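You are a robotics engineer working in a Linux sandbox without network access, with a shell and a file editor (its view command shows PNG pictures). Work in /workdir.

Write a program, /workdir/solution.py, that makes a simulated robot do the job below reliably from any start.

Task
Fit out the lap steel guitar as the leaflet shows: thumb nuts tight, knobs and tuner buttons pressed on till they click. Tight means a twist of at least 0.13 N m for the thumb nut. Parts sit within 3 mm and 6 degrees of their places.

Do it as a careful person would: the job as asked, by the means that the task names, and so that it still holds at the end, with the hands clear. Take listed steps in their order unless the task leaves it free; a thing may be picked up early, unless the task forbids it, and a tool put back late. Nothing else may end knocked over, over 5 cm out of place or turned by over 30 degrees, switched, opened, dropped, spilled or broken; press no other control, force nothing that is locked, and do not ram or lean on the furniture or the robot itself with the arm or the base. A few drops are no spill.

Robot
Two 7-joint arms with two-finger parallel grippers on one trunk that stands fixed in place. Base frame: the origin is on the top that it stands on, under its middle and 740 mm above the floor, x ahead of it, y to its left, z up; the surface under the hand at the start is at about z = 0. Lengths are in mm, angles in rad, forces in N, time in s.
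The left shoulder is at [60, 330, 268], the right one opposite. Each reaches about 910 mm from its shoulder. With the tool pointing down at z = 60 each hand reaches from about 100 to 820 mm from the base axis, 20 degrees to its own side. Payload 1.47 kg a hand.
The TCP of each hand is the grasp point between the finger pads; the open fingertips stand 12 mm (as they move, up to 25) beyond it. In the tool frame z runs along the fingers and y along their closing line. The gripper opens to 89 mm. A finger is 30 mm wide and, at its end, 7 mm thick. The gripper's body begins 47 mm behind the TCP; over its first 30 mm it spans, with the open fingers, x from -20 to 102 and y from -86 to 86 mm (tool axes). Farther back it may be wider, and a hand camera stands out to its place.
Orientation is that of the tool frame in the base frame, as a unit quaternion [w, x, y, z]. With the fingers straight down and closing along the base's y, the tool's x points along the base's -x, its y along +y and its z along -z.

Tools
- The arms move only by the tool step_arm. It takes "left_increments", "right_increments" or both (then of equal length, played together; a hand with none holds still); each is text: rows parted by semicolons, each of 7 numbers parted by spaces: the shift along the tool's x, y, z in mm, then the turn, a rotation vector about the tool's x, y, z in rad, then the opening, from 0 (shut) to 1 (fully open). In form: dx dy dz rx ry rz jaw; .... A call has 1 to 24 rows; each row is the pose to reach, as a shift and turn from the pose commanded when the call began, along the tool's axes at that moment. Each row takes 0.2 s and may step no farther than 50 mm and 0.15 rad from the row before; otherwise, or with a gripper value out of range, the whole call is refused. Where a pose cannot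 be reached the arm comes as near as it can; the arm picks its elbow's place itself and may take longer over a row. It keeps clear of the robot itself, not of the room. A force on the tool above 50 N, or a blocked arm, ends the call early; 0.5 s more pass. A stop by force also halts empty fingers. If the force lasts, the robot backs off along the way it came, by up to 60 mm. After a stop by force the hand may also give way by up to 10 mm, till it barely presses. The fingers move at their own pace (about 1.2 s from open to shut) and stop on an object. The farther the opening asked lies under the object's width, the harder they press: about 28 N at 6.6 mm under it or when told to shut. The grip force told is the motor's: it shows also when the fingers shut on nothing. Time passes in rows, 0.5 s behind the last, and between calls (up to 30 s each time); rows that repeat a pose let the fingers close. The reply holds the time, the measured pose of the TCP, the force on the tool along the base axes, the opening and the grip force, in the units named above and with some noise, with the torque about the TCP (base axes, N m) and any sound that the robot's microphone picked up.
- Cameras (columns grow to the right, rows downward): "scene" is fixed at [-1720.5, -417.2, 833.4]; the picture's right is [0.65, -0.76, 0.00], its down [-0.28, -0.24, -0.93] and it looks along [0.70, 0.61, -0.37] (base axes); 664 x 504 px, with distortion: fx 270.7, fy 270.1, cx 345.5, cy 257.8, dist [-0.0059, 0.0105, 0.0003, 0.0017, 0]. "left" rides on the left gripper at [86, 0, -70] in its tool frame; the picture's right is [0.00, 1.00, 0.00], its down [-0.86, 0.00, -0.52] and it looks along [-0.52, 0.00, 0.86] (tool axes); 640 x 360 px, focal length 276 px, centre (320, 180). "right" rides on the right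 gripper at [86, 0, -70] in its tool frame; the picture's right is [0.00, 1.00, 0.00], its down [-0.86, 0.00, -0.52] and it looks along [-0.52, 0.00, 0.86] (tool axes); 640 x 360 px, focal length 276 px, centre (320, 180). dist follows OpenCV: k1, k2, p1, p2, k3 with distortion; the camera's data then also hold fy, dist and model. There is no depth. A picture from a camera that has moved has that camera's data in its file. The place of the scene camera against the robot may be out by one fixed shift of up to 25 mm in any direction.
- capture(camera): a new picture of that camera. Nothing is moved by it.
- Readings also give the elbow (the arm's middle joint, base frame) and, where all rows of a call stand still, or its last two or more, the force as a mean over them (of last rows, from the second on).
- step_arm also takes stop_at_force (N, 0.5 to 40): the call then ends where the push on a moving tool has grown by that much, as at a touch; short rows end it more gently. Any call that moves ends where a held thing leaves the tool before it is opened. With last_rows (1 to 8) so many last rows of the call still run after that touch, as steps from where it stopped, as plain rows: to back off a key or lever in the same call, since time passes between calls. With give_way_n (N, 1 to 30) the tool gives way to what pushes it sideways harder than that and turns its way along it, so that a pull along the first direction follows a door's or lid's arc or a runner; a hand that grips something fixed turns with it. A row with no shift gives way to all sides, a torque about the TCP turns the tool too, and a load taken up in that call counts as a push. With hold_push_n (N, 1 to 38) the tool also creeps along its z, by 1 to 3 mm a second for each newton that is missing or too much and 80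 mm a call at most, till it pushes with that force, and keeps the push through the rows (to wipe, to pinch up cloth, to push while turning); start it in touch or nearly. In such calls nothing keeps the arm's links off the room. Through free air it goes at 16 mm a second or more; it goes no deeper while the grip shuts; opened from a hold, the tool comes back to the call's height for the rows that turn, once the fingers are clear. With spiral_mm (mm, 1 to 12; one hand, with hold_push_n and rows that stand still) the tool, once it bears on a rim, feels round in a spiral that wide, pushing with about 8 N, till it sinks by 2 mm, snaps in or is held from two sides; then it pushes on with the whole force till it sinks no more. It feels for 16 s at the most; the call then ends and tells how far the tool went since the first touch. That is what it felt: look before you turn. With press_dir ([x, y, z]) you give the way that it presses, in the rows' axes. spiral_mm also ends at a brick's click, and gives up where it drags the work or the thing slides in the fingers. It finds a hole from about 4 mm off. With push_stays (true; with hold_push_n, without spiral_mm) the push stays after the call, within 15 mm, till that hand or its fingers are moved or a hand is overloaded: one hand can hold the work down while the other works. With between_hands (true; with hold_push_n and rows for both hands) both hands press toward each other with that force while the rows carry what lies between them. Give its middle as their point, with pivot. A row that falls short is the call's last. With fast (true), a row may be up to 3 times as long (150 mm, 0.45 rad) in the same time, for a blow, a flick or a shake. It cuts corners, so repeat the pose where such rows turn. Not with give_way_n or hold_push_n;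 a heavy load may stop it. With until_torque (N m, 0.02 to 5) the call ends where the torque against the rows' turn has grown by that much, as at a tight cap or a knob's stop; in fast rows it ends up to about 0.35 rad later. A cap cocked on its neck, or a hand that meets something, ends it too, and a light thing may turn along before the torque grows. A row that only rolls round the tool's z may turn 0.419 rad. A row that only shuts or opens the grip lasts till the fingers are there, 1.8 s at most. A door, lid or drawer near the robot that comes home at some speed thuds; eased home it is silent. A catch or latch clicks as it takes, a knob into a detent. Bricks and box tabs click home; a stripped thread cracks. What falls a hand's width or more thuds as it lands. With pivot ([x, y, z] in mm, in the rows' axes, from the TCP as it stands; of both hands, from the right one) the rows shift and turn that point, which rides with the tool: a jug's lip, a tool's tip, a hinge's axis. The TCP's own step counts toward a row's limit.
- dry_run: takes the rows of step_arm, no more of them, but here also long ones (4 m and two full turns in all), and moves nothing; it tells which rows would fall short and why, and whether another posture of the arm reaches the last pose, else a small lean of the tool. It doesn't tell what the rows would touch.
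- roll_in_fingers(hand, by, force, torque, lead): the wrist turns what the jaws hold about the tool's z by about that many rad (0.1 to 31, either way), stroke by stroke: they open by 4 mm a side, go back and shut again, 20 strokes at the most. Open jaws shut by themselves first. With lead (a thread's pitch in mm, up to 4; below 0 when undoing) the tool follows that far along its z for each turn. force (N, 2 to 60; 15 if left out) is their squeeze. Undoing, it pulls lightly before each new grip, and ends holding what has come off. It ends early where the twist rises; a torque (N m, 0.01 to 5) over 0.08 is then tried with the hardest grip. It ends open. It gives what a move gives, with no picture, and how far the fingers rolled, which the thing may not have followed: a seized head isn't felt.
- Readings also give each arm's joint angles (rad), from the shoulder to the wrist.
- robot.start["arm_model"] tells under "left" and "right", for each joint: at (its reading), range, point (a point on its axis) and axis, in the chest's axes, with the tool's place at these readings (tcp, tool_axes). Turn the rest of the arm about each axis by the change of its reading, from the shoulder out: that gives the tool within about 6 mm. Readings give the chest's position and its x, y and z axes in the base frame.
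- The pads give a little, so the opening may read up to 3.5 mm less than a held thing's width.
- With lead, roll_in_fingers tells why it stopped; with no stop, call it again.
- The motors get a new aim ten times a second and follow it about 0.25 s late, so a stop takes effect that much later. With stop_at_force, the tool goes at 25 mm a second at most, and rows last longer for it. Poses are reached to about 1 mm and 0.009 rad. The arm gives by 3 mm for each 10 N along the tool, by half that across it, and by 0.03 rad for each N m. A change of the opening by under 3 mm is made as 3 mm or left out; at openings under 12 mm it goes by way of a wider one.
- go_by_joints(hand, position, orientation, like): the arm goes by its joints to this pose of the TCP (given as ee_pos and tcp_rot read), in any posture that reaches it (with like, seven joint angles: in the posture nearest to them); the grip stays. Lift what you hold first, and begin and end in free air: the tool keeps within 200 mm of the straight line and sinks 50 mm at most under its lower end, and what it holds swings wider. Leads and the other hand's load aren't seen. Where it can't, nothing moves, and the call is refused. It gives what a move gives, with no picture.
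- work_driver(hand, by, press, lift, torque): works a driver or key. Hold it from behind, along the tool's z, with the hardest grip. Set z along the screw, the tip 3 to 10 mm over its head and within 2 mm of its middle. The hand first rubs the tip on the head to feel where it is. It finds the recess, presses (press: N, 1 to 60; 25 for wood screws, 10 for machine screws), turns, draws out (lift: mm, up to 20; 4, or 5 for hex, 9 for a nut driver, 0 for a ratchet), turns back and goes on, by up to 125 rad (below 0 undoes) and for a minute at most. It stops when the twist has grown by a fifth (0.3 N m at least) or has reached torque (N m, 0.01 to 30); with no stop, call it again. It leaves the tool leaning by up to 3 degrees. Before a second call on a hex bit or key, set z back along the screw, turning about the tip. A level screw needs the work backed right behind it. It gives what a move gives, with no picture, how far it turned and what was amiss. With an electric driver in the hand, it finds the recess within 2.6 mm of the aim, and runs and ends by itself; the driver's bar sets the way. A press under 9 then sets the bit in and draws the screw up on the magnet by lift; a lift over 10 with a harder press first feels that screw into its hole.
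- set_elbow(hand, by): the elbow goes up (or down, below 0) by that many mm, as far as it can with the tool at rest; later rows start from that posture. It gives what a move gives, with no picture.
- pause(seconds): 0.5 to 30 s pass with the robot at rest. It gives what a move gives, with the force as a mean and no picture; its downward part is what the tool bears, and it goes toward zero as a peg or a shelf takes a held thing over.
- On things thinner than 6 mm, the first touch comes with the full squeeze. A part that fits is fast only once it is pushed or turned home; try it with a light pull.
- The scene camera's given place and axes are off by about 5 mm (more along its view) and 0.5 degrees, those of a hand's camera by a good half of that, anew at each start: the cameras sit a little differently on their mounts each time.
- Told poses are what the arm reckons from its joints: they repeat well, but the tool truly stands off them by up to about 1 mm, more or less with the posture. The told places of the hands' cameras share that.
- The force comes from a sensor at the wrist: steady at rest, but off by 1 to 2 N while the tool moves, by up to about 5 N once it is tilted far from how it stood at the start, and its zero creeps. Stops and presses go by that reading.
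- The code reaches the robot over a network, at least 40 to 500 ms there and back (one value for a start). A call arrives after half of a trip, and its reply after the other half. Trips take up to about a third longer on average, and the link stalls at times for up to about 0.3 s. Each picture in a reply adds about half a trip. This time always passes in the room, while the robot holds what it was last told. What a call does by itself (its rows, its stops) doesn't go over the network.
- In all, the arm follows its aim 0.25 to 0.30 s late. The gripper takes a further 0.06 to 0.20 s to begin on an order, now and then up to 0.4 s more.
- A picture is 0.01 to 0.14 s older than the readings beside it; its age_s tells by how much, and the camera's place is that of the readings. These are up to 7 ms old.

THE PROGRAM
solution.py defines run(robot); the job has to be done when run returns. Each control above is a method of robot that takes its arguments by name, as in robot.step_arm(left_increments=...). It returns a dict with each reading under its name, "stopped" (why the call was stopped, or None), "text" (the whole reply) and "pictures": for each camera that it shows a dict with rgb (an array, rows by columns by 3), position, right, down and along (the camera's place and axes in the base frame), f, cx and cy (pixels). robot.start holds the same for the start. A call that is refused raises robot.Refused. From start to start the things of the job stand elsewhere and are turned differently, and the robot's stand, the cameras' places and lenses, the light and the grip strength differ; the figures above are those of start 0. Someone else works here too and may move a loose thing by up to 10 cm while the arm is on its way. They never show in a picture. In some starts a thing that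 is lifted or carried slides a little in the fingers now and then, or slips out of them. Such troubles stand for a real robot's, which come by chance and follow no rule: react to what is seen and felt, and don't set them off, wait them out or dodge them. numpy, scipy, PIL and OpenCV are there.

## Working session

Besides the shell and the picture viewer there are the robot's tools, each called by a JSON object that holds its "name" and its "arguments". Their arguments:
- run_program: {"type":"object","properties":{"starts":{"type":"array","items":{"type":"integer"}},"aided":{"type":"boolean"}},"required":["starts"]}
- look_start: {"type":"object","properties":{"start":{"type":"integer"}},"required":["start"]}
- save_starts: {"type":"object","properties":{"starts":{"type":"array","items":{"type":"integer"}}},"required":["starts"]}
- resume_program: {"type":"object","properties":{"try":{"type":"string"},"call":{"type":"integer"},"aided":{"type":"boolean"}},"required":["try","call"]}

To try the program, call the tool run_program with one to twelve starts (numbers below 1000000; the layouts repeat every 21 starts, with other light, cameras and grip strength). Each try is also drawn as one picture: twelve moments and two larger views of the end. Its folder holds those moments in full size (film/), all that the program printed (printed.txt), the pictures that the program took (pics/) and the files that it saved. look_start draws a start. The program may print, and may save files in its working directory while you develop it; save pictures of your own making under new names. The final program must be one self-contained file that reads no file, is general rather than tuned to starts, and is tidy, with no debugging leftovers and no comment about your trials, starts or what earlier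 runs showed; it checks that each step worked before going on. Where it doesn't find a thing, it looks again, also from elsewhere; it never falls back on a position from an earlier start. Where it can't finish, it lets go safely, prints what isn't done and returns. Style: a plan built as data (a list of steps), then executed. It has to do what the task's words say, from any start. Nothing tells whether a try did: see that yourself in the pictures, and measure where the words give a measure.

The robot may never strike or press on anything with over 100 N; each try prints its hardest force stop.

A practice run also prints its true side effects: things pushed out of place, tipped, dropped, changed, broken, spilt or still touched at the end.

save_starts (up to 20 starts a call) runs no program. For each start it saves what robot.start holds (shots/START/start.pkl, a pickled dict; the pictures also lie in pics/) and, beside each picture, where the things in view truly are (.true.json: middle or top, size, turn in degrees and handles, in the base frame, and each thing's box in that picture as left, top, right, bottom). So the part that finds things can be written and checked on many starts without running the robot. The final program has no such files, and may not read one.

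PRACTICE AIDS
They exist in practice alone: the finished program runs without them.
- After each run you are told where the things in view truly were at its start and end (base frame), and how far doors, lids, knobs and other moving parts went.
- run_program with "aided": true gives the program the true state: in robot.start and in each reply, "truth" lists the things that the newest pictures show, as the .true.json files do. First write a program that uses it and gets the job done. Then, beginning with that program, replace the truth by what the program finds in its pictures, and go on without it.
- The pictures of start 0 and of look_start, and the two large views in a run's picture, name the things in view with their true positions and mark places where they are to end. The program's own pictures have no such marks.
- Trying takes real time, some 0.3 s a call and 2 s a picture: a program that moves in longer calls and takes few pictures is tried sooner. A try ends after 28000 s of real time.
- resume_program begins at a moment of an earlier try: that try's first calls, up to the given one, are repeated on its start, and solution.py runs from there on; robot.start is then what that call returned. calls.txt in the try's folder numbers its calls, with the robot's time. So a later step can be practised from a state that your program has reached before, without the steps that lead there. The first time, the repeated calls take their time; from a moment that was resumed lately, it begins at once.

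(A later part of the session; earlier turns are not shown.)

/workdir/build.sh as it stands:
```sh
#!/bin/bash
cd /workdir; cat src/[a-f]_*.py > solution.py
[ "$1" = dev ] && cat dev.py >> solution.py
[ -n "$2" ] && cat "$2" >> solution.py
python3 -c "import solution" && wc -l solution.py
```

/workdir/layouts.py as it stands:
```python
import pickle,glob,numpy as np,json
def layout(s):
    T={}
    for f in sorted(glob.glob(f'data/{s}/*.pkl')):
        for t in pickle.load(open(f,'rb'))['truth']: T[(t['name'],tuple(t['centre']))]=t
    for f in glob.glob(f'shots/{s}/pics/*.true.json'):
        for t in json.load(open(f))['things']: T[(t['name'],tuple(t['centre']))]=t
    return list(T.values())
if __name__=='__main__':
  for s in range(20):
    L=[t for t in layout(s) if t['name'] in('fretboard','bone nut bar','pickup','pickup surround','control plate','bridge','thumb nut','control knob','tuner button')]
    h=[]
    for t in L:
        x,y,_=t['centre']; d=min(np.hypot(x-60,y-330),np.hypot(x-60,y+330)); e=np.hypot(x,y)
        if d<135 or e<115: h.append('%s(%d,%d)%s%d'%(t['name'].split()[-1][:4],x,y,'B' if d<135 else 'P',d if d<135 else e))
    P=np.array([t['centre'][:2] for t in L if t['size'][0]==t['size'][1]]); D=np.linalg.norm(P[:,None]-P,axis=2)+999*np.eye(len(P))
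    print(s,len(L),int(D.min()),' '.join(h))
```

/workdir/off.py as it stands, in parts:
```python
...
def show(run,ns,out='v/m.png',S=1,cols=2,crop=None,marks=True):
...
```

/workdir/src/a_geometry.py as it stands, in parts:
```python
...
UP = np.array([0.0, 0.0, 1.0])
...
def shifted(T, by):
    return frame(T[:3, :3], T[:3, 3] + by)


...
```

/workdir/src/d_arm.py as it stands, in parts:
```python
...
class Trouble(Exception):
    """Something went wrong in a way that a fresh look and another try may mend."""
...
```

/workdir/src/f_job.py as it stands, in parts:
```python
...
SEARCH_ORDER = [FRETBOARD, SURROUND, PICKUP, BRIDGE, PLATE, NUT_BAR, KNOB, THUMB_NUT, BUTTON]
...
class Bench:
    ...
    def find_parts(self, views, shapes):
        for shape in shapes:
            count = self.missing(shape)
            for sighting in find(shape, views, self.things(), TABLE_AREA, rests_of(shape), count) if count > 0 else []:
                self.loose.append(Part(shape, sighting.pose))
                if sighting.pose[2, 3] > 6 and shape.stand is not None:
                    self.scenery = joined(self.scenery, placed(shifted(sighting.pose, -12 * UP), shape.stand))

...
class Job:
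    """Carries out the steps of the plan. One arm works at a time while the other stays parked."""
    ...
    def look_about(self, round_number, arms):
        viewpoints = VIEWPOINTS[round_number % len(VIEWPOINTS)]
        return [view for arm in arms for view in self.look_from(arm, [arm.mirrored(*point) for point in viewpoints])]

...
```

View /workdir/v/m.png

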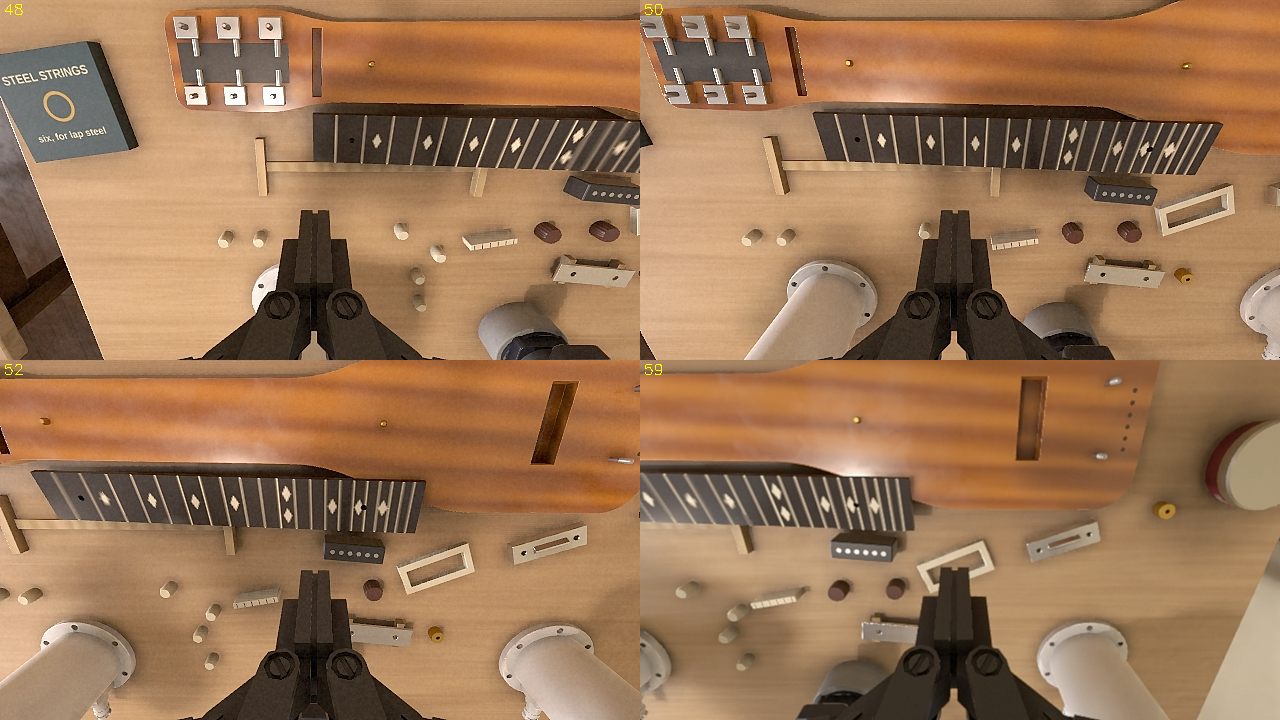

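```bash
cd /workdir; awk -F'[][ ]+' '($2>=72 && $2<=92) || ($2>=138 && $2<=168)' runs/022_start2/printed.txt | cut -c1-210; python3 -c "
from off import *
show('022_start2',[76,80,149,157],crop=(120,40,520,340),S=1.5)"; ls runs/022_start2/v*.pkl | head -40 | xargs -n1 basename | tr '\n' ' '
```

```text
[ 75  143.1]     find pickup 1 (229.0 -23.4 -0.0 y84.4 t0.0) 0.89(f0.89 s0.91 c0.88) err[ 0.  -0.4 -0.5] tilt 0
[ 79  148.1]     find pickup 1 (291.7 43.7 -0.1 y84.4 t0.0) 0.77(f0.77 s0.65 c0.82) err[ 0.7 -0.3 -0.6] tilt 0
[ 80  150.0]   take False opening 38.1 
[ 80  150.0]   choose right pickup at (291.7 43.7 -0.1 y84.4 t0.0) tool (291.7 43.7 41.9 y84.4 t0.0) lean 0 w 22 open 38  
[ 82  152.0]     find pickup 1 (291.3 43.7 -0.0 y84.2 t0.0) 0.87(f0.87 s0.91 c0.88) err[ 0.3 -0.3 -0.5] tilt 0
[ 86  156.9]     find pickup 1 (291.3 43.9 0.0 y84.2 t0.0) 0.89(f0.89 s0.91 c0.85) err[ 0.3 -0.1 -0.5] tilt 0
[ 88  160.6]   take True opening 21.9 
[ 90  163.3]     see pickup fit 0.84 share 0.85 d [-0.23  0.38  0.05] [ 0.06  0.17 -0.04] err[-0.1 -0.5 -0.2] tilt 0
[ 90  163.3]     see body fit 0.83 share 1.03 d [-0.66 -0.38  0.13] [-0.    0.   -0.03] err[-0.1 -0.3  0.1] tilt 0
[ 90  163.3]   follow_body (372.0 54.7 0.1 y-0.1 t0.0) err[-0.  -0.3  0.1] tilt 0 
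[140  243.9]     find bridge 1 (230.2 -288.0 -0.0 y81.0 t0.0) 0.82(f0.82 s0.88 c0.97) err[ 0.2  1.  -0.5] tilt 0
[144  249.9]     find bridge 1 (230.4 -288.6 -0.1 y81.1 t0.0) 0.71(f0.71 s0.88 c0.98) err[ 0.4  0.4 -0.6] tilt 0
[146  253.9]   take True opening 26.0 
[148  255.8]     see bridge fit 0.71 share 0.82 d [-0.41  0.44  0.44] [0.03 0.1  0.19] err[-0.3 -0.7 -0.7] tilt 0
[148  255.8]     see body fit 0.81 share 0.52 d [ 0.15 -0.23  0.08] [ 0.01  0.01 -0.02] err[ 0.4 -0.4  0.2] tilt 0
[148  255.8]   follow_body (372.5 54.5 0.1 y-0.1 t0.0) err[ 0.5 -0.5  0.1] tilt 0 
[153  264.8]   lower gap 9.52 at (371.9 -282.5 40.1 y-0.1 t0.0) off [0.43 0.01] F [0.2 0.  0.1]  <<<<< HIGH 
[156  266.9]     see bridge fit 0.69 share 0.82 d [-0.22  0.04  0.4 ] [-0.01 -0.2   0.12] err[-0.8 -0.3 -1.2] tilt 0
[156  266.9]     see body fit 0.85 share 0.53 d [-0.05  0.02  0.07] [ 0.    0.01 -0.03] err[ 0.6 -0.4  0.2] tilt 0
[156  266.9]   follow_body (372.6 54.6 0.1 y-0.1 t0.0) err[ 0.6 -0.4  0.1] tilt 0 
[162  276.8]   lower gap 9.11 at (371.8 -282.4 40.1 y-0.1 t0.0) off [-0.15  0.03] F [-0.2 -0.2  0.2]  <<<<< HIGH 
[163  282.1]   ~ step_arm the right tool went since the first touch: [-2.0, -0.4, -10.3] | stopped in row 2 (right hand): it sank and bears again, or is held from two sides; the commanded pose is now the measur
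[166  284.7]     see body fit 0.87 share 0.72 d [ 0.14  0.17 -0.1 ] [0.01 0.01 0.01] err[ 0.7 -0.2  0.1] tilt 0
[166  284.7]   follow_body (372.7 54.8 -0.0 y-0.1 t0.0) err[ 0.7 -0.2 -0. ] tilt 0 
[166  284.7]   in_place True fit 0.73 share 0.76 col 0.99 d [ 0.04  0.03 -0.17] 0.2deg err[ 0.9 -0.2 -0.5] tilt 0 
[166  284.7]   carry_out the bridge at (0, -337) on the body True  ======== real 301 s (cpu 2.1)
[166  284.7]   choose left thumb nut at (232.7 -220.0 0.0 y-0.0 t0.0) tool (232.7 -220.0 32.0 y-75.0 t0.0) lean 0 w 18 open 34  
v005.pkl v007.pkl v009.pkl v011.pkl v015.pkl v017.pkl v019.pkl v021.pkl v023.pkl v025.pkl v027.pkl v030.pkl v032.pkl v034.pkl v037.pkl v041.pkl v045.pkl v053.pkl v056.pkl v060.pkl v064.pkl v071.pkl v075.pkl v079.pkl v082.pkl v086.pkl v090.pkl v097.pkl v101.pkl v105.pkl v109.pkl v116.pkl v122.pkl v126.pkl v130.pkl v137.pkl v140.pkl v144.pkl v148.pkl v156.pkl Traceback (most recent call last):
  File "<string>", line 3, in <module>
    show('022_start2',[76,80,149,157],crop=(120,40,520,340),S=1.5)
    ~~~~^^^^^^^^^^^^^^^^^^^^^^^^^^^^^^^^^^^^^^^^^^^^^^^^^^^^^^^^^^
  File "/workdir/off.py", line 39, in show
    v=rv(run,n); b=v.b; im=cv2.resize(v.d['pic']['rgb'][:,:,::-1],None,fx=S,fy=S,interpolation=cv2.INTER_CUBIC); im=(255*(im/255)**.75).astype('u1')
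  File "/workdir/off.py", line 28, in rv
    d=pickle.load(open(glob.glob(f'runs/{run}*/v{n:03d}.pkl')[0],'rb')); a=Stub(d['side']); a.opening=d['opening']; a.mount=d['mount']; a.camera_bias=d['bias']; a.table_colour=d['table']
                       ~~~~~~~~~~~~~~~~~~~~~~~~~~~~~~~~~~~~~~^^^
IndexError: list index out of range
```

```bash
cd /workdir; cat > x_stat.py <<'E'
def _screw(self, step): self.bench.fitted[step].pose = self.bench.fitted[step].pose
def _carry(self, step, g=Job.carry_out):
    return g(self, step)
Job.screw = lambda self, step: None
_check = Job.check
def _chk(self, step):
    if step.fasten == 'screw' and _sys._getframe(1).f_code.co_name == 'carry_out':
        self.bench.fitted[step].pose = shifted(self.bench.fitted[step].pose, 4.5 * UP); return
    _check(self, step)
Job.check = _chk
_n = {}
def _search(self, shape):
    if any(p.shape is shape for p in self.bench.loose): return
    _n[shape] = _n.get(shape, 0) + 1
    if _n[shape] < 3: self.bench.find_parts(self.look_about(0, sorted(self.arms, key=lambda a: a.parked)[_n[shape]-1:_n[shape]]), SEARCH_ORDER)
    if not any(p.shape is shape for p in self.bench.loose): raise Trouble('not found')
Job.search = _search
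E
./build.sh dev x_stat.py; (for i in $(seq 1 200); do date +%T; top -b -n1 | sed -n '3,4p;8,16p' | cut -c1-100; sleep 60; done > /tmp/top.log 2>&1 &)
```

```text
1607 solution.py
```

{"name": "run_program", "arguments": {"starts": [3,4,5,6,7,8,9,10], "aided": true}}

```text
start 3: the program ran to its end; ended at 698 s after 520 calls; force stops 0; side effects: none; picture: runs/023_start3/film.png
truly, at the start (base frame, mm): fretboard middle [210.0, 285.0, 15.0], turned -90.0 degrees; bone nut bar middle [127.0, 116.0, 12.0], turned 21.0 degrees; pickup middle [188.0, 11.0, 15.0], turned 7.0 degrees; pickup surround middle [184.0, -96.0, 5.0], turned 8.0 degrees; control plate middle [90.0, -118.0, 14.0], turned -79.0 degrees; bridge middle [199.0, -252.0, 9.0], turned 9.0 degrees; lap steel body middle [322.0, 105.0, 30.0], turned -90.0 degrees; leaflet middle [525.0, 242.0, 133.0], turned -92.0 degrees; packet of strings middle [280.0, 620.0, 9.0], turned -82.0 degrees
truly, at the end (base frame, mm): fretboard middle [210.0, 285.0, 15.0], turned -90.0 degrees; bone nut bar middle [322.0, 350.0, 44.0], turned 90.0 degrees; pickup middle [322.0, -169.0, 41.0], turned 90.0 degrees; pickup surround middle [321.0, -168.0, 45.0], turned 90.0 degrees; control plate middle [386.0, -142.0, 42.0], turned -90.0 degrees; bridge middle [321.0, -232.0, 49.0], turned 90.0 degrees; thumb nut middle [292.0, -232.0, 63.0], turned 97.0 degrees; thumb nut middle [352.0, -232.0, 63.0], turned 94.0 degrees; control knob middle [386.0, -112.0, 54.0], turned -152.0 degrees; control knob middle [205.0, -231.0, 11.0], turned -144.0 degrees; tuner button middle [350.0, 390.0, 59.0], turned -84.0 degrees; tuner button middle [294.0, 390.0, 59.0], turned 91.0 degrees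; tuner button middle [294.0, 426.0, 59.0], turned 66.0 degrees; tuner button middle [294.0, 462.0, 59.0], turned 11.0 degrees; tuner button middle [350.0, 426.0, 59.0], turned 49.0 degrees; tuner button middle [350.0, 462.0, 59.0], turned -16.0 degrees
0.7 y-0.0 t0.0)  
[461  638.2]   in_place True fit 0.69 share 0.48 col 1.00 d [-0.12  0.46  0.97] 0.6deg err[ 0.1 -0.1 -1.2] tilt 0 
[461  638.2]   carry_out the tuner button at (-28, 321) on the body True  ======== real 878 s (cpu 3.6)
[461  638.2]   choose left tuner button at (95.2 258.9 0.0 y-0.0 t0.0) tool (98.9 245.1 30.1 y-75.0 t35.0) lean 35 w 16 open 32 RELAY 
[464  642.9]     find tuner button 1 (95.0 259.6 0.0 y-0.0 t0.0) 0.70(f0.70 s0.92 c0.94) err[-1.   0.6 -0.5] tilt 0
[468  649.5]     find tuner button 1 (95.2 259.2 0.0 y-0.0 t0.0) 0.61(f0.65 s0.88 c0.44) err[-0.8  0.2 -0.5] tilt 0
[470  653.0]   take True opening 15.7 
[471  653.0]     see tuner button fit 0.72 share 0.63 d [-0.38 -0.1   0.08] [-0.01 -0.47  0.02] err[ 0.1  0.4 -0.3] tilt 0
[476  661.4]   lower gap 0.32 at (125.0 100.0 0.0 y15.0 t0.0) off [ 0.57 -0.67] F [ 0.5 -0.1  0.8] 
[478  664.4]   choose left tuner button at (125.6 99.3 0.0 y15.0 t0.0) tool (125.6 99.3 33.0 y-75.0 t0.0) lean 0 w 16 open 32  
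[481  667.4]     find tuner button 1 (125.0 99.3 0.0 y15.0 t0.0) 0.73(f0.73 s1.01 c0.94) err[-0.   0.3 -0.5] tilt 0
[485  672.0]     find tuner button 1 (125.1 99.1 0.0 y15.0 t0.0) 0.59(f0.59 s0.94 c0.83) err[ 0.1  0.1 -0.5] tilt 0
[487  675.3]   take True opening 15.7 
[489  677.8]     see tuner button fit 0.72 share 0.67 d [ 0.28 -0.01 -0.08] [-0.01  1.01  0.01] err[-0.2  0.7 -0.5] tilt 0
[489  677.8]     see body fit 0.76 share 1.13 d [-0.1   0.12  0.09] [0.01 0.   0.01] 
[489  677.8]   follow_body (321.8 105.0 -0.5 y-0.0 t0.0)  
[493  683.5]   lower gap 0.86 at (294.0 390.0 48.5 y150.0 t0.0) off [-0.07 -0.08] F [0.4 0.  0.6] 
[496  685.7]     see body fit 0.77 share 1.05 d [ 0.37  0.06 -0.01] [ 0.   -0.    0.02] 
[496  685.7]   follow_body (322.3 105.0 -0.4 y-0.0 t0.0)  
[496  685.7]   in_place True fit 0.78 share 0.96 col 1.00 d [-0.16  0.66  1.41] 0.9deg err[ 0.4 -0.  -0.7] tilt 0 
[503  693.6]   ~ step_arm heard: snap
[503  693.6]       press (295.2 389.7 92.3 y59.9 t0.4) [-5.9 -1.6 25.6]
[506  695.6]     see body fit 0.74 share 1.09 d [-0.36 -0.09 -0.14] [-0.   -0.    0.02] 
[506  695.6]   follow_body (322.0 104.9 -0.4 y-0.0 t0.0)  
[506  695.6]   in_place True fit 0.70 share 0.48 col 1.00 d [0.14 0.54 1.16] 0.6deg err[ 0.1 -0.1 -0.9] tilt 0 
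[506  695.6]   carry_out the tuner button at (-28, 285) on the body True  ======== real 942 s (cpu 2.4)
Not done: the fretboard at (0, 32) on the body.
Not done: the control knob at (64, -277) on the body.
[507  697.6] end; real 944 s

start 4: the program ran to its end; ended at 843 s after 549 calls; force stops 0; side effects: none; picture: runs/023_start4/film.png
truly, at the start (base frame, mm): fretboard middle [260.0, 235.0, 15.0], turned -90.0 degrees; bone nut bar middle [140.0, 95.0, 12.0], turned -6.0 degrees; pickup middle [229.0, -44.0, 15.0], turned -8.0 degrees; pickup surround middle [217.0, -160.0, 5.0], turned -10.0 degrees; control plate middle [134.0, -158.0, 14.0], turned -68.0 degrees; bridge middle [232.0, -265.0, 9.0], turned 1.0 degrees; thumb nut middle [155.0, -263.0, 7.0], turned -100.0 degrees; thumb nut middle [272.0, -374.0, 7.0], turned -60.0 degrees; control knob middle [176.0, -7.0, 9.0], turned -92.0 degrees; control knob middle [128.0, -20.0, 9.0], turned -103.0 degrees; tuner button middle [166.0, 386.0, 10.0], turned -86.0 degrees; tuner button middle [92.0, 239.0, 10.0], turned -111.0 degrees; tuner button middle [197.0, 348.0, 10.0], turned -61.0 degrees; tuner button middle [163.0, 237.0, 10.0], turned -69.0 degrees; tuner button middle [144.0, 196.0, 10.0], turned -118.0 degrees; tuner button middle [197.0, 38.0, 10.0], turned -59.0 degrees
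truly, at the end (base frame, mm): fretboard middle [371.0, 88.0, 43.0], turned -90.0 degrees; bone nut bar middle [372.0, 300.0, 44.0], turned 90.0 degrees; pickup middle [368.0, -218.0, 41.0], turned 89.0 degrees; pickup surround middle [368.0, -218.0, 45.0], turned -91.0 degrees; control plate middle [433.0, -193.0, 42.0], turned -91.0 degrees; bridge middle [367.0, -282.0, 49.0], turned -90.0 degrees; thumb nut middle [398.0, -282.0, 63.0], turned 108.0 degrees; thumb nut middle [338.0, -282.0, 63.0], turned -143.0 degrees; control knob middle [433.0, -162.0, 54.0], turned -123.0 degrees; control knob middle [432.0, -222.0, 54.0], turned -164.0 degrees; tuner button middle [401.0, 340.0, 59.0], turned -57.0 degrees; tuner button middle [345.0, 376.0, 59.0], turned 25.0 degrees; tuner button middle [345.0, 340.0, 59.0], turned -46.0 degrees; tuner button middle [345.0, 412.0, 59.0], turned -11.0 degrees; tuner button middle [401.0, 376.0, 59.0], turned 2.0 degrees; tuner button middle [401.0, 412.0, 59.0], turned 15.0 degrees
 -0.09 -0.36] [-0.01 -0.    0.  ] 
[504  777.2]   follow_body (370.3 55.1 0.1 y-0.4 t0.0)  
[504  777.2]   in_place True fit 0.74 share 0.45 col 0.98 d [0.22 0.57 0.74] 0.4deg err[-0.7  0.2 -0.4] tilt 0 
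[504  777.2]   carry_out the tuner button at (-28, 321) on the body True  ======== real 1041 s (cpu 2.9)
[504  777.2]   choose left tuner button at (196.2 347.9 0.0 y0.0 t0.0) tool (203.7 355.3 30.7 y45.0 t25.0) lean 25 w 16 open 32 RELAY 
[507  781.3]     find tuner button 1 (195.7 347.5 0.0 y0.0 t0.0) 0.80(f0.80 s0.93 c0.88) err[-1.3 -0.5 -0.5] tilt 0
[511  787.5]     find tuner button 1 (195.6 347.2 0.0 y0.0 t0.0) 0.75(f0.75 s0.92 c0.82) err[-1.4 -0.8 -0.5] tilt 0
[513  791.5]   take True opening 15.6 
[514  791.5]     see tuner button fit 0.88 share 0.63 d [ 0.29 -0.01 -0.08] [ 0.05  0.34 -0.04] err[-0.6 -0.3 -0. ] tilt 0
[519  802.4]   lower gap -0.16 at (175.0 100.0 0.0 y-105.0 t0.0) off [-0.1   0.16] F [-0.1  0.2  0.8] 
[521  805.2]   choose left tuner button at (174.9 100.2 0.0 y-105.1 t0.0) tool (174.9 100.2 33.0 y-60.1 t0.0) lean 0 w 16 open 32  
[524  808.3]     find tuner button 1 (175.2 99.7 0.0 y-0.0 t0.0) 0.77(f0.77 s1.00 c0.84) err[ 0.2  0.7 -0.5] tilt 0
[528  813.9]     find tuner button 1 (174.8 99.7 -0.0 y-0.0 t0.0) 0.61(f0.61 s0.95 c0.70) err[-0.2  0.7 -0.5] tilt 0
[530  817.6]   take True opening 15.6 
[532  819.9]     see tuner button fit 0.85 share 0.69 d [0.09 0.04 0.13] [ 0.07  0.72 -0.  ] err[-0.6  0.1 -0.2] tilt 0
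[532  819.9]     see body fit 0.80 share 1.16 d [-0.13  0.11 -0.24] [-0.01  0.   -0.02] 
[532  819.9]   follow_body (370.2 55.2 0.1 y-0.4 t0.0)  
[536  826.8]   lower gap -0.20 at (343.9 340.4 49.1 y14.6 t0.0) off [ 0.22 -0.01] F [-0.3  0.3  1.1] 
[539  829.3]     see body fit 0.79 share 1.07 d [ 0.12 -0.09 -0.13] [-0.   -0.   -0.02] 
[539  829.3]   follow_body (370.2 55.1 0.2 y-0.4 t0.0)  
[539  829.3]   in_place True fit 0.81 share 0.96 col 0.99 d [0.09 0.83 0.69] 0.6deg err[-1.  -0.7 -0.1] tilt 0 
[545  837.8]   ~ step_arm heard: snap
[545  837.8]       press (344.7 339.8 91.9 y59.5 t0.4) [-4.2 -0.6 18.2]
[548  840.0]     see body fit 0.81 share 1.10 d [ 0.07 -0.   -0.27] [-0.01 -0.   -0.  ] 
[548  840.0]   follow_body (370.4 55.1 0.3 y-0.4 t0.0)  
[548  840.0]   in_place True fit 0.73 share 0.47 col 0.96 d [0.22 0.55 0.76] 0.4deg err[-0.8  0.3 -0.2] tilt 0 
[548  840.0]   carry_out the tuner button at (-28, 285) on the body True  ======== real 1116 s (cpu 2.5)
The guitar is fitted out.
[549  842.7] end; real 1118 s

start 5: the program ran to its end; ended at 675 s after 476 calls; force stops 0; side effects: none; picture: runs/023_start5/film.png
truly, at the start (base frame, mm): fretboard middle [260.0, 235.0, 15.0], turned -90.0 degrees; pickup middle [226.0, -26.0, 15.0], turned 6.0 degrees; pickup surround middle [217.0, -164.0, 5.0], turned -5.0 degrees; control plate middle [114.0, -66.0, 14.0], turned -112.0 degrees; control knob middle [178.0, -77.0, 9.0], turned -84.0 degrees; lap steel body middle [372.0, 55.0, 30.0], turned -90.0 degrees; long batten rest middle [260.0, 235.0, 6.0], turned -90.0 degrees; leaflet middle [593.0, 114.0, 133.0], turned -97.0 degrees; short batten rest middle [114.0, -66.0, 6.0], turned -112.0 degrees
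truly, at the end (base frame, mm): fretboard middle [372.0, 88.0, 43.0], turned -90.0 degrees; bone nut bar middle [372.0, 300.0, 44.0], turned 90.0 degrees; pickup middle [372.0, -218.0, 41.0], turned -90.0 degrees; pickup surround middle [372.0, -219.0, 45.0], turned -90.0 degrees; control plate middle [437.0, -192.0, 42.0], turned 90.0 degrees; bridge middle [372.0, -282.0, 49.0], turned 90.0 degrees; thumb nut middle [112.0, -166.0, 7.0], turned -89.0 degrees; thumb nut middle [251.0, -246.0, 7.0], turned -110.0 degrees; control knob middle [436.0, -222.0, 54.0], turned -112.0 degrees; tuner button middle [400.0, 376.0, 59.0], turned -74.0 degrees; tuner button middle [344.0, 340.0, 59.0], turned 32.0 degrees; tuner button middle [344.0, 376.0, 59.0], turned -53.0 degrees; tuner button middle [344.0, 412.0, 59.0], turned 32.0 degrees; tuner button middle [400.0, 340.0, 59.0], turned 53.0 degrees; tuner button middle [400.0, 412.0, 59.0], turned -25.0 degrees; packet of strings middle [330.0, 570.0, 9.0], turned -82.0 degrees
1.7 55.0 0.1 y0.0 t0.0)  
[422  612.2]   in_place True fit 0.81 share 0.53 col 0.89 d [0.32 0.61 0.96] 0.2deg err[-0.4 -0.  -0.4] tilt 0 
[422  612.2]   carry_out the tuner button at (-28, 321) on the body True  ======== real 858 s (cpu 3.0)
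[422  612.2]   choose left tuner button at (112.8 259.1 0.0 y0.0 t0.0) tool (120.0 246.7 30.1 y-60.0 t35.0) lean 35 w 16 open 32 RELAY 
[425  616.6]     find tuner button 1 (113.2 259.3 0.0 y0.0 t0.0) 0.86(f0.86 s0.92 c0.78) err[ 0.2  0.3 -0.5] tilt 0
[429  623.4]     find tuner button 1 (112.8 259.8 0.1 y0.0 t0.0) 0.68(f0.76 s0.84 c0.40) err[-0.2  0.8 -0.4] tilt 0
[431  627.3]   take True opening 15.6 
[432  627.3]     see tuner button fit 0.76 share 0.63 d [ 0.08 -0.29 -0.15] [ 0.   -0.03 -0.01] err[-0.6  0.5 -0.4] tilt 0
[437  636.6]   lower gap 0.17 at (175.0 100.0 0.0 y0.0 t0.0) off [-0.23 -0.37] F [-0.3  0.2  0.6] 
[439  640.0]   choose left tuner button at (174.8 99.6 0.0 y0.4 t0.0) tool (174.8 99.6 33.0 y-59.6 t0.0) lean 0 w 16 open 32  
[442  643.2]     find tuner button 1 (174.9 98.7 0.0 y0.4 t0.0) 0.81(f0.81 s1.01 c0.82) err[-0.1 -0.3 -0.5] tilt 0
[446  648.2]     find tuner button 1 (174.9 99.0 0.0 y0.4 t0.0) 0.78(f0.78 s0.94 c0.71) err[-0.1 -0.  -0.5] tilt 0
[448  651.6]   take True opening 15.6 
[450  653.8]     see tuner button fit 0.89 share 0.69 d [-0.09 -0.28  0.07] [ 0.01  0.58 -0.  ] err[-1.   0.3 -0.3] tilt 0
[450  653.8]     see body fit 0.78 share 1.10 d [ 0.01 -0.17  0.16] [ 0.01 -0.   -0.05] 
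[450  653.8]   follow_body (371.6 54.8 0.3 y-0.0 t0.0)  
[454  660.1]   lower gap -0.09 at (343.6 339.8 49.3 y120.0 t0.0) off [-0.12 -0.12] F [-0.1  0.1  0.4] 
[457  662.3]     see body fit 0.76 share 0.98 d [ 0.14  0.28 -0.17] [-0.   -0.    0.02] 
[457  662.3]   follow_body (371.8 55.1 0.4 y0.0 t0.0)  
[457  662.3]   in_place True fit 0.89 share 0.96 col 0.99 d [0.27 0.32 0.49] 0.4deg err[-0.2  0.1  0.1] tilt 0 
[463  670.1]   ~ step_arm heard: snap
[463  670.1]       press (343.5 340.1 92.5 y59.9 t0.4) [-4.3  0.7 16. ]
[466  672.1]     see body fit 0.76 share 1.03 d [-0.19 -0.25 -0.34] [-0.01 -0.   -0.01] 
[466  672.1]   follow_body (371.6 54.8 0.4 y-0.0 t0.0)  
[466  672.1]   in_place True fit 0.80 share 0.51 col 0.97 d [0.11 0.44 0.55] 0.4deg err[-0.3 -0.2 -0.1] tilt 0 
[466  672.1]   carry_out the tuner button at (-28, 285) on the body True  ======== real 928 s (cpu 2.4)
Not done: the thumb nut at (-30, -337) on the body.
Not done: the thumb nut at (30, -337) on the body.
[467  674.6] end; real 930 s

start 6: the program ran to its end; ended at 804 s after 529 calls; force stops 0; side effects: none; picture: runs/023_start6/film.png
truly, at the start (base frame, mm): fretboard middle [260.0, 235.0, 15.0], turned -90.0 degrees; pickup middle [252.0, -48.0, 15.0], turned 1.0 degrees; pickup surround middle [206.0, -154.0, 5.0], turned 4.0 degrees; control plate middle [98.0, -90.0, 14.0], turned -105.0 degrees; control knob middle [163.0, -8.0, 9.0], turned -83.0 degrees; control knob middle [204.0, -70.0, 9.0], turned -77.0 degrees; leaflet middle [591.0, 187.0, 133.0], turned -86.0 degrees; lap steel body middle [372.0, 55.0, 30.0], turned -90.0 degrees; long batten rest middle [260.0, 235.0, 6.0], turned -90.0 degrees; short batten rest middle [98.0, -90.0,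 6.0], turned -105.0 degrees
truly, at the end (base frame, mm): fretboard middle [366.0, 85.0, 43.0], turned -89.0 degrees; bone nut bar middle [362.0, 297.0, 44.0], turned 90.0 degrees; pickup middle [372.0, -221.0, 41.0], turned -89.0 degrees; pickup surround middle [371.0, -221.0, 45.0], turned -89.0 degrees; control plate middle [434.0, -194.0, 42.0], turned -89.0 degrees; bridge middle [372.0, -285.0, 49.0], turned -89.0 degrees; thumb nut middle [133.0, -197.0, 7.0], turned -97.0 degrees; thumb nut middle [180.0, -232.0, 7.0], turned -56.0 degrees; control knob middle [434.0, -164.0, 54.0], turned -72.0 degrees; control knob middle [435.0, -224.0, 54.0], turned -166.0 degrees; tuner button middle [333.0, 408.0, 59.0], turned -130.0 degrees; tuner button middle [333.0, 372.0, 59.0], turned 48.0 degrees; tuner button middle [334.0, 336.0, 59.0], turned 11.0 degrees; tuner button middle [390.0, 337.0, 59.0], turned 31.0 degrees; tuner button middle [389.0, 373.0, 59.0], turned 14.0 degrees; tuner button middle [389.0, 409.0, 59.0], turned -19.0 degrees
.8 -0.0 y0.0 t0.0) tool (193.0 325.5 30.6 y-30.0 t25.0) lean 25 w 16 open 32 RELAY 
[476  740.6]     find tuner button 1 (184.7 329.3 0.0 y-0.0 t0.0) 0.81(f0.81 s0.93 c0.65) err[ 0.7  0.3 -0.5] tilt 0
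[480  746.5]     find tuner button 1 (184.8 329.0 -0.1 y-0.0 t0.0) 0.70(f0.76 s0.90 c0.43) err[ 0.8 -0.  -0.6] tilt 0
[482  750.3]   take True opening 15.6 
[483  750.3]     see tuner button fit 0.76 share 0.75 d [-3.65 -0.6   4.42] [ 0.1   4.24 -0.1 ] err[-3.9  2.9 -2.2] tilt 0
[488  760.6]   lower gap -2.19 at (175.0 100.0 0.0 y-30.0 t0.0) off [ 0.47 -0.78] F [0.  0.8 0.2] 
[490  763.9]   choose left tuner button at (175.5 99.2 0.0 y-29.5 t0.0) tool (175.5 99.2 33.0 y-59.5 t0.0) lean 0 w 16 open 32  
[493  767.2]     find tuner button 1 (177.6 95.0 0.0 y-29.5 t0.0) 0.74(f0.74 s1.00 c0.90) err[-0.4 -1.  -0.5] tilt 0
[493  767.2]   take False opening 32.3 
[493  767.2]   choose left tuner button at (177.6 95.0 0.0 y-29.5 t0.0) tool (177.6 95.0 33.0 y-89.5 t0.0) lean 0 w 16 open 32  
[495  769.4]     find tuner button 1 (177.6 94.8 0.0 y-29.5 t0.0) 0.78(f0.78 s1.00 c0.90) err[-0.4 -1.2 -0.5] tilt 0
[499  774.5]     find tuner button 1 (177.8 94.8 -0.0 y-0.0 t0.0) 0.62(f0.62 s0.94 c0.83) err[-0.2 -1.2 -0.5] tilt 0
[501  778.1]   take True opening 15.6 
[503  780.7]     see tuner button fit 0.78 share 0.67 d [-0.09 -0.26  0.27] [ 0.06  0.77 -0.01] err[ 0.4  0.3 -0.1] tilt 0
[503  780.7]     see body fit 0.78 share 1.21 d [-0.02  0.39 -0.21] [-0.01  0.    0.  ] 
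[503  780.7]   follow_body (366.3 51.3 -0.1 y0.9 t0.0)  
[508  788.7]   lower gap 0.11 at (333.8 335.9 48.9 y120.9 t0.0) off [ 0.16 -0.4 ] F [ 0.2 -0.1  1.1] 
[511  791.2]     see body fit 0.77 share 1.11 d [ 0.09 -0.04 -0.16] [-0.  0.  0.] 
[511  791.2]   follow_body (366.4 51.3 -0.1 y0.9 t0.0)  
[511  791.2]   in_place True fit 0.78 share 0.96 col 0.99 d [-0.04  0.19  0.85] 0.5deg err[-0.1 -0.2 -0.4] tilt 0 
[517  799.5]   ~ step_arm heard: snap
[517  799.5]       press (334.8 335.5 92.9 y61.3 t0.3) [-4.4 -1.5 16.8]
[520  801.6]     see body fit 0.78 share 1.14 d [-0.2  -0.08 -0.33] [-0.01 -0.   -0.01] 
[520  801.6]   follow_body (366.2 51.2 -0.2 y0.9 t0.0)  
[520  801.6]   in_place True fit 0.69 share 0.58 col 0.96 d [0.2  0.67 1.05] 0.4deg err[-0.3 -0.3 -0.7] tilt 0 
[520  801.6]   carry_out the tuner button at (-28, 285) on the body True  ======== real 1061 s (cpu 2.8)
Not done: the thumb nut at (-30, -337) on the body.
Not done: the thumb nut at (30, -337) on the body.
[521  804.3] end; real 1063 s

start 7: the program ran to its end; ended at 587 s after 392 calls; force stops 0; side effects: none; picture: runs/023_start7/film.png
truly, at the start (base frame, mm): fretboard middle [210.0, 185.0, 15.0], turned -90.0 degrees; pickup middle [198.0, -71.0, 15.0], turned 5.0 degrees; pickup surround middle [171.0, -185.0, 5.0], turned 4.0 degrees; control plate middle [72.0, -141.0, 14.0], turned -80.0 degrees; leaflet middle [528.0, 37.0, 133.0], turned -92.0 degrees; lap steel body middle [322.0, 5.0, 30.0], turned -90.0 degrees; tin of wax middle [280.0, -520.0, 16.0], turned -90.0 degrees
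truly, at the end (base frame, mm): fretboard middle [322.0, 38.0, 43.0], turned -90.0 degrees; bone nut bar middle [322.0, 250.0, 44.0], turned -90.0 degrees; pickup middle [322.0, -268.0, 41.0], turned -90.0 degrees; pickup surround middle [322.0, -268.0, 45.0], turned -90.0 degrees; control plate middle [386.0, -242.0, 42.0], turned -90.0 degrees; bridge middle [322.0, -332.0, 49.0], turned -90.0 degrees; thumb nut middle [292.0, -332.0, 63.0], turned 66.0 degrees; thumb nut middle [352.0, -332.0, 63.0], turned -158.0 degrees; control knob middle [386.0, -272.0, 54.0], turned -146.0 degrees; control knob middle [386.0, -212.0, 54.0], turned -141.0 degrees; tuner button middle [123.0, 206.0, 10.0], turned -77.0 degrees; tuner button middle [350.0, 326.0, 59.0], turned -176.0 degrees; tuner button middle [350.0, 362.0, 59.0], turned 19.0 degrees; tin of wax middle [280.0, -520.0, 16.0], turned -90.0 degrees; packet of strings middle [280.0, 520.0, 9.0], turned -82.0 degrees; banded pack of coasters middle [290.0, 820.0, 12.0], turned -90.0 degrees
8, 321) on the body: go_by_joints was refused: it found no way there; nothing moved.
[372  566.0]   carry_out the tuner button at (-28, 321) on the body False  ======== real 801 s (cpu 5.8)
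[372  566.0]   choose right tuner button at (121.3 205.6 0.0 y-0.0 t0.0) tool (121.3 205.6 33.0 y75.0 t0.0) lean 0 w 16 open 32  
[373  566.0] REFUSED go_by_joints it found no way there; nothing moved
[372  566.0]   ! go go_by_joints was refused: it found no way there; nothing moved
[372  566.0]   ! take go_by_joints was refused: it found no way there; nothing moved
Trouble with the tuner button at (-28, 285) on the body: go_by_joints was refused: it found no way there; nothing moved.
[372  566.0]   choose right tuner button at (121.3 205.6 0.0 y-0.0 t0.0) tool (121.3 205.6 33.0 y45.0 t0.0) lean 0 w 16 open 32  
[373  566.0] REFUSED go_by_joints it found no way there; nothing moved
[372  566.0]   ! go go_by_joints was refused: it found no way there; nothing moved
[372  566.0]   ! take go_by_joints was refused: it found no way there; nothing moved
Trouble with the tuner button at (-28, 285) on the body: go_by_joints was refused: it found no way there; nothing moved.
[372  566.0]   choose right tuner button at (121.3 205.6 0.0 y-0.0 t0.0) tool (121.3 205.6 33.0 y15.0 t0.0) lean 0 w 16 open 32  
[373  566.0] REFUSED go_by_joints it found no way there; nothing moved
[372  566.0]   ! go go_by_joints was refused: it found no way there; nothing moved
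[372  566.0]   ! take go_by_joints was refused: it found no way there; nothing moved
Trouble with the tuner button at (-28, 285) on the body: go_by_joints was refused: it found no way there; nothing moved.
[372  566.0]   choose right tuner button at (121.3 205.6 0.0 y-0.0 t0.0) tool (121.3 205.6 33.0 y150.0 t0.0) lean 0 w 16 open 32  
[373  566.0] REFUSED go_by_joints it found no way there; nothing moved
[372  566.0]   ! go go_by_joints was refused: it found no way there; nothing moved
[372  566.0]   ! take go_by_joints was refused: it found no way there; nothing moved
Trouble with the tuner button at (-28, 285) on the body: go_by_joints was refused: it found no way there; nothing moved.
[372  566.0]   carry_out the tuner button at (-28, 285) on the body False  ======== real 810 s (cpu 4.5)
Not done: the tuner button at (28, 285) on the body.
Not done: the tuner button at (-28, 357) on the body.
Not done: the tuner button at (-28, 321) on the body.
Not done: the tuner button at (-28, 285) on the body.
[373  587.0] end; real 812 s

start 8: the program ran to its end; ended at 765 s after 538 calls; force stops 0; side effects: none; picture: runs/023_start8/film.png
truly, at the start (base frame, mm): fretboard middle [260.0, 135.0, 15.0], turned -90.0 degrees; bone nut bar middle [188.0, -17.0, 12.0], turned 16.0 degrees; pickup middle [258.0, -130.0, 15.0], turned 0.0 degrees; pickup surround middle [214.0, -237.0, 5.0], turned 0.0 degrees; control plate middle [89.0, -133.0, 14.0], turned -68.0 degrees; bridge middle [230.0, -400.0, 9.0], turned 11.0 degrees; leaflet middle [595.0, -1.0, 133.0], turned -87.0 degrees; lap steel body middle [372.0, -45.0, 30.0], turned -90.0 degrees; tin of wax middle [330.0, -570.0, 16.0], turned -90.0 degrees
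truly, at the end (base frame, mm): fretboard middle [372.0, -12.0, 43.0], turned -90.0 degrees; bone nut bar middle [372.0, 200.0, 44.0], turned 90.0 degrees; pickup middle [372.0, -318.0, 41.0], turned -90.0 degrees; pickup surround middle [372.0, -318.0, 45.0], turned -90.0 degrees; control plate middle [435.0, -292.0, 42.0], turned -90.0 degrees; bridge middle [372.0, -382.0, 49.0], turned 89.0 degrees; thumb nut middle [402.0, -382.0, 63.0], turned -152.0 degrees; thumb nut middle [342.0, -382.0, 63.0], turned 141.0 degrees; control knob middle [436.0, -262.0, 54.0], turned -149.0 degrees; control knob middle [436.0, -322.0, 54.0], turned -158.0 degrees; tuner button middle [344.0, 240.0, 59.0], turned 76.0 degrees; tuner button middle [344.0, 312.0, 59.0], turned -38.0 degrees; tuner button middle [400.0, 276.0, 59.0], turned -83.0 degrees; tuner button middle [400.0, 240.0, 59.0], turned -81.0 degrees; tuner button middle [400.0, 312.0, 59.0], turned -36.0 degrees; tin of wax middle [330.0, -570.0, 16.0], turned -90.0 degrees
.2 -0.0 y-0.0 t0.0) 0.47(f0.47 s2.16 c0.86) err[1.  0.2 1.5] tilt 86
[484  693.6]   choose left tuner button at (39.0 163.2 -0.0 y-0.0 t0.0) tool (34.4 158.6 32.1 y-135.0 t15.0) lean 15 w 16 open 32 RELAY 
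[484  693.6]   ! take there is no clear way for the hand
Trouble with the tuner button at (-28, 285) on the body: there is no clear way for the hand.
[485  693.6]     see tuner button fit 0.79 share 0.61 d [ 0.04  0.02 -0.02] [ 0.02 -0.06 -0.03] err[-0.9 -0.3  0.3] tilt 35
[491  708.2]   lower gap 0.50 at (275.0 -125.0 0.0 y120.0 t0.0) off [0.42 0.02] F [0.5 0.  0.2] 
[493  711.6]   choose right tuner button at (39.0 163.2 -0.0 y-0.0 t0.0) tool (49.6 163.2 30.7 y0.0 t25.0) lean 25 w 16 open 32 RELAY 
[496  715.2]     find tuner button 1 
[496  715.2]   take False opening 32.3 
[505  726.8]     find tuner button 4 (274.5 -124.6 0.0 y0.0 t0.0) 0.75(f0.75 s1.93 c0.91) err[-0.5 -0.6 -0.5] tilt 0
[505  726.8]   choose left tuner button at (274.5 -124.6 0.0 y0.0 t0.0) tool (274.5 -124.6 33.0 y-60.0 t0.0) lean 0 w 16 open 32  
[508  731.2]     find tuner button 1 (275.6 -124.6 0.0 y0.0 t0.0) 0.74(f0.74 s1.00 c0.73) err[ 0.6 -0.6 -0.5] tilt 0
[512  736.2]     find tuner button 1 (275.7 -124.6 0.0 y0.0 t0.0) 0.67(f0.67 s0.94 c0.61) err[ 0.7 -0.6 -0.5] tilt 0
[514  739.8]   take True opening 15.8 
[516  742.4]     see tuner button fit 0.77 share 0.69 d [-0.43 -0.13  0.01] [-0.01  0.51 -0.  ] err[ 0.7 -0.2 -0. ] tilt 0
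[516  742.4]     see body fit 0.81 share 1.43 d [-0.01  0.22 -0.35] [-0.01  0.    0.06] 
[516  742.4]   follow_body (372.0 -44.9 -0.0 y-0.1 t0.0)  
[520  749.3]   lower gap 0.44 at (344.3 240.1 49.0 y44.9 t0.0) off [-0.21 -0.11] F [-0.1  0.7 -0.1] 
[523  751.5]     see body fit 0.85 share 1.18 d [ 0.16 -0.12  0.02] [0.   0.   0.01] 
[523  751.5]   follow_body (372.2 -45.0 -0.0 y-0.1 t0.0)  
[523  751.5]   in_place True fit 0.76 share 0.96 col 0.99 d [ 0.21 -0.2   0.81] 0.2deg err[ 0.5  0.  -0.3] tilt 0 
[530  760.3]   ~ step_arm heard: snap
[530  760.3]       press (344.6 239.7 92.4 y-14.7 t0.5) [-5.9  1.  23.2]
[533  762.4]     see body fit 0.84 share 1.21 d [-0.04 -0.06 -0.05] [-0.  0.  0.] 
[533  762.4]   follow_body (372.2 -45.0 -0.0 y-0.0 t0.0)  
[533  762.4]   in_place True fit 0.66 share 0.49 col 0.92 d [ 0.22 -0.22  0.41] 0.2deg err[ 0.4 -0.  -0.5] tilt 0 
[533  762.4]   carry_out the tuner button at (-28, 285) on the body True  ======== real 1039 s (cpu 5.0)
Not done: the tuner button at (-28, 321) on the body.
[534  765.1] end; real 1041 s

start 9: the program ran to its end; ended at 570 s after 390 calls; force stops 0; side effects: none; picture: runs/023_start9/film.png
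truly, at the start (base frame, mm): fretboard middle [210.0, 185.0, 15.0], turned -90.0 degrees; pickup middle [204.0, -86.0, 15.0], turned 10.0 degrees; pickup surround middle [154.0, -193.0, 5.0], turned -12.0 degrees; control plate middle [74.0, -115.0, 14.0], turned -72.0 degrees; control knob middle [139.0, -95.0, 9.0], turned -72.0 degrees; leaflet middle [527.0, 39.0, 133.0], turned -88.0 degrees; lap steel body middle [322.0, 5.0, 30.0], turned -90.0 degrees
truly, at the end (base frame, mm): fretboard middle [322.0, 38.0, 43.0], turned -90.0 degrees; bone nut bar middle [322.0, 250.0, 44.0], turned 90.0 degrees; pickup middle [322.0, -267.0, 41.0], turned -90.0 degrees; pickup surround middle [322.0, -267.0, 45.0], turned -90.0 degrees; control plate middle [386.0, -241.0, 42.0], turned -90.0 degrees; bridge middle [323.0, -332.0, 49.0], turned 90.0 degrees; thumb nut middle [292.0, -332.0, 63.0], turned 67.0 degrees; thumb nut middle [352.0, -332.0, 63.0], turned 87.0 degrees; control knob middle [386.0, -272.0, 54.0], turned -153.0 degrees; control knob middle [386.0, -212.0, 54.0], turned -117.0 degrees; tuner button middle [134.0, 235.0, 10.0], turned -94.0 degrees; tuner button middle [350.0, 326.0, 59.0], turned -89.0 degrees; tuner button middle [350.0, 362.0, 59.0], turned -4.0 degrees; tin of wax middle [280.0, -520.0, 16.0], turned -90.0 degrees; packet of strings middle [280.0, 520.0, 9.0], turned -82.0 degrees; banded pack of coasters middle [290.0, 820.0, 12.0], turned -90.0 degrees
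8, 321) on the body: go_by_joints was refused: it found no way there; nothing moved.
[370  551.3]   carry_out the tuner button at (-28, 321) on the body False  ======== real 765 s (cpu 5.2)
[370  551.3]   choose right tuner button at (103.7 188.8 0.0 y-0.0 t0.0) tool (103.7 188.8 33.0 y75.0 t0.0) lean 0 w 16 open 32  
[371  551.3] REFUSED go_by_joints it found no way there; nothing moved
[370  551.3]   ! go go_by_joints was refused: it found no way there; nothing moved
[370  551.3]   ! take go_by_joints was refused: it found no way there; nothing moved
Trouble with the tuner button at (-28, 285) on the body: go_by_joints was refused: it found no way there; nothing moved.
[370  551.3]   choose right tuner button at (103.7 188.8 0.0 y-0.0 t0.0) tool (103.7 188.8 33.0 y45.0 t0.0) lean 0 w 16 open 32  
[371  551.3] REFUSED go_by_joints it found no way there; nothing moved
[370  551.3]   ! go go_by_joints was refused: it found no way there; nothing moved
[370  551.3]   ! take go_by_joints was refused: it found no way there; nothing moved
Trouble with the tuner button at (-28, 285) on the body: go_by_joints was refused: it found no way there; nothing moved.
[370  551.3]   choose right tuner button at (103.7 188.8 0.0 y-0.0 t0.0) tool (103.7 188.8 33.0 y150.0 t0.0) lean 0 w 16 open 32  
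[371  551.3] REFUSED go_by_joints it found no way there; nothing moved
[370  551.3]   ! go go_by_joints was refused: it found no way there; nothing moved
[370  551.3]   ! take go_by_joints was refused: it found no way there; nothing moved
Trouble with the tuner button at (-28, 285) on the body: go_by_joints was refused: it found no way there; nothing moved.
[370  551.3]   choose right tuner button at (103.7 188.8 0.0 y-0.0 t0.0) tool (103.7 188.8 33.0 y15.0 t0.0) lean 0 w 16 open 32  
[371  551.3] REFUSED go_by_joints it found no way there; nothing moved
[370  551.3]   ! go go_by_joints was refused: it found no way there; nothing moved
[370  551.3]   ! take go_by_joints was refused: it found no way there; nothing moved
Trouble with the tuner button at (-28, 285) on the body: go_by_joints was refused: it found no way there; nothing moved.
[370  551.3]   carry_out the tuner button at (-28, 285) on the body False  ======== real 771 s (cpu 3.7)
Not done: the tuner button at (28, 285) on the body.
Not done: the tuner button at (-28, 357) on the body.
Not done: the tuner button at (-28, 321) on the body.
Not done: the tuner button at (-28, 285) on the body.
[371  569.5] end; real 772 s

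start 10: the program ran to its end; ended at 519 s after 347 calls; force stops 0; side effects: none; picture: runs/023_start10/film.png
truly, at the start (base frame, mm): fretboard middle [260.0, 135.0, 15.0], turned -90.0 degrees; pickup middle [258.0, -155.0, 15.0], turned 4.0 degrees; pickup surround middle [247.0, -264.0, 5.0], turned -1.0 degrees; leaflet middle [602.0, -10.0, 133.0], turned -93.0 degrees; lap steel body middle [372.0, -45.0, 30.0], turned -90.0 degrees; tin of wax middle [330.0, -570.0, 16.0], turned -90.0 degrees
truly, at the end (base frame, mm): fretboard middle [371.0, -12.0, 43.0], turned -90.0 degrees; bone nut bar middle [372.0, 200.0, 44.0], turned 90.0 degrees; pickup middle [371.0, -318.0, 41.0], turned -90.0 degrees; pickup surround middle [247.0, -264.0, 5.0], turned -1.0 degrees; control plate middle [435.0, -291.0, 42.0], turned -90.0 degrees; bridge middle [371.0, -382.0, 49.0], turned 90.0 degrees; thumb nut middle [402.0, -382.0, 63.0], turned -128.0 degrees; thumb nut middle [342.0, -382.0, 63.0], turned -173.0 degrees; control knob middle [436.0, -322.0, 54.0], turned -153.0 degrees; control knob middle [436.0, -262.0, 54.0], turned -123.0 degrees; tuner button middle [166.0, 237.0, 10.0], turned -98.0 degrees; tuner button middle [119.0, 157.0, 10.0], turned -94.0 degrees; tuner button middle [90.0, 38.0, 10.0], turned -65.0 degrees; tuner button middle [400.0, 276.0, 59.0], turned -133.0 degrees; tuner button middle [400.0, 312.0, 59.0], turned -62.0 degrees; tin of wax middle [330.0, -570.0, 16.0], turned -90.0 degrees
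ay there; nothing moved.
[327  500.3]   carry_out the tuner button at (-28, 321) on the body False  ======== real 730 s (cpu 3.9)
[327  500.3]   choose right tuner button at (118.1 157.0 -0.0 y-0.0 t0.0) tool (118.1 157.0 33.0 y90.0 t0.0) lean 0 w 16 open 32  
[328  500.3] REFUSED go_by_joints it found no way there; nothing moved
[327  500.3]   ! go go_by_joints was refused: it found no way there; nothing moved
[327  500.3]   ! take go_by_joints was refused: it found no way there; nothing moved
Trouble with the tuner button at (-28, 285) on the body: go_by_joints was refused: it found no way there; nothing moved.
[327  500.3]   choose right tuner button at (118.1 157.0 -0.0 y-0.0 t0.0) tool (118.1 157.0 33.0 y60.0 t0.0) lean 0 w 16 open 32  
[328  500.3] REFUSED go_by_joints it found no way there; nothing moved
[327  500.3]   ! go go_by_joints was refused: it found no way there; nothing moved
[327  500.3]   ! take go_by_joints was refused: it found no way there; nothing moved
Trouble with the tuner button at (-28, 285) on the body: go_by_joints was refused: it found no way there; nothing moved.
[327  500.3]   choose right tuner button at (118.1 157.0 -0.0 y-0.0 t0.0) tool (118.1 157.0 33.0 y120.0 t0.0) lean 0 w 16 open 32  
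[328  500.3] REFUSED go_by_joints it found no way there; nothing moved
[327  500.3]   ! go go_by_joints was refused: it found no way there; nothing moved
[327  500.3]   ! take go_by_joints was refused: it found no way there; nothing moved
Trouble with the tuner button at (-28, 285) on the body: go_by_joints was refused: it found no way there; nothing moved.
[327  500.3]   choose right tuner button at (118.1 157.0 -0.0 y-0.0 t0.0) tool (118.1 157.0 33.0 y30.0 t0.0) lean 0 w 16 open 32  
[328  500.3] REFUSED go_by_joints it found no way there; nothing moved
[327  500.3]   ! go go_by_joints was refused: it found no way there; nothing moved
[327  500.3]   ! take go_by_joints was refused: it found no way there; nothing moved
Trouble with the tuner button at (-28, 285) on the body: go_by_joints was refused: it found no way there; nothing moved.
[327  500.3]   carry_out the tuner button at (-28, 285) on the body False  ======== real 738 s (cpu 4.2)
Not done: the pickup surround at (0, -273) on the body.
Not done: the tuner button at (28, 285) on the body.
Not done: the tuner button at (-28, 357) on the body.
Not done: the tuner button at (-28, 321) on the body.
Not done: the tuner button at (-28, 285) on the body.
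[328  519.2] end; real 739 s
```

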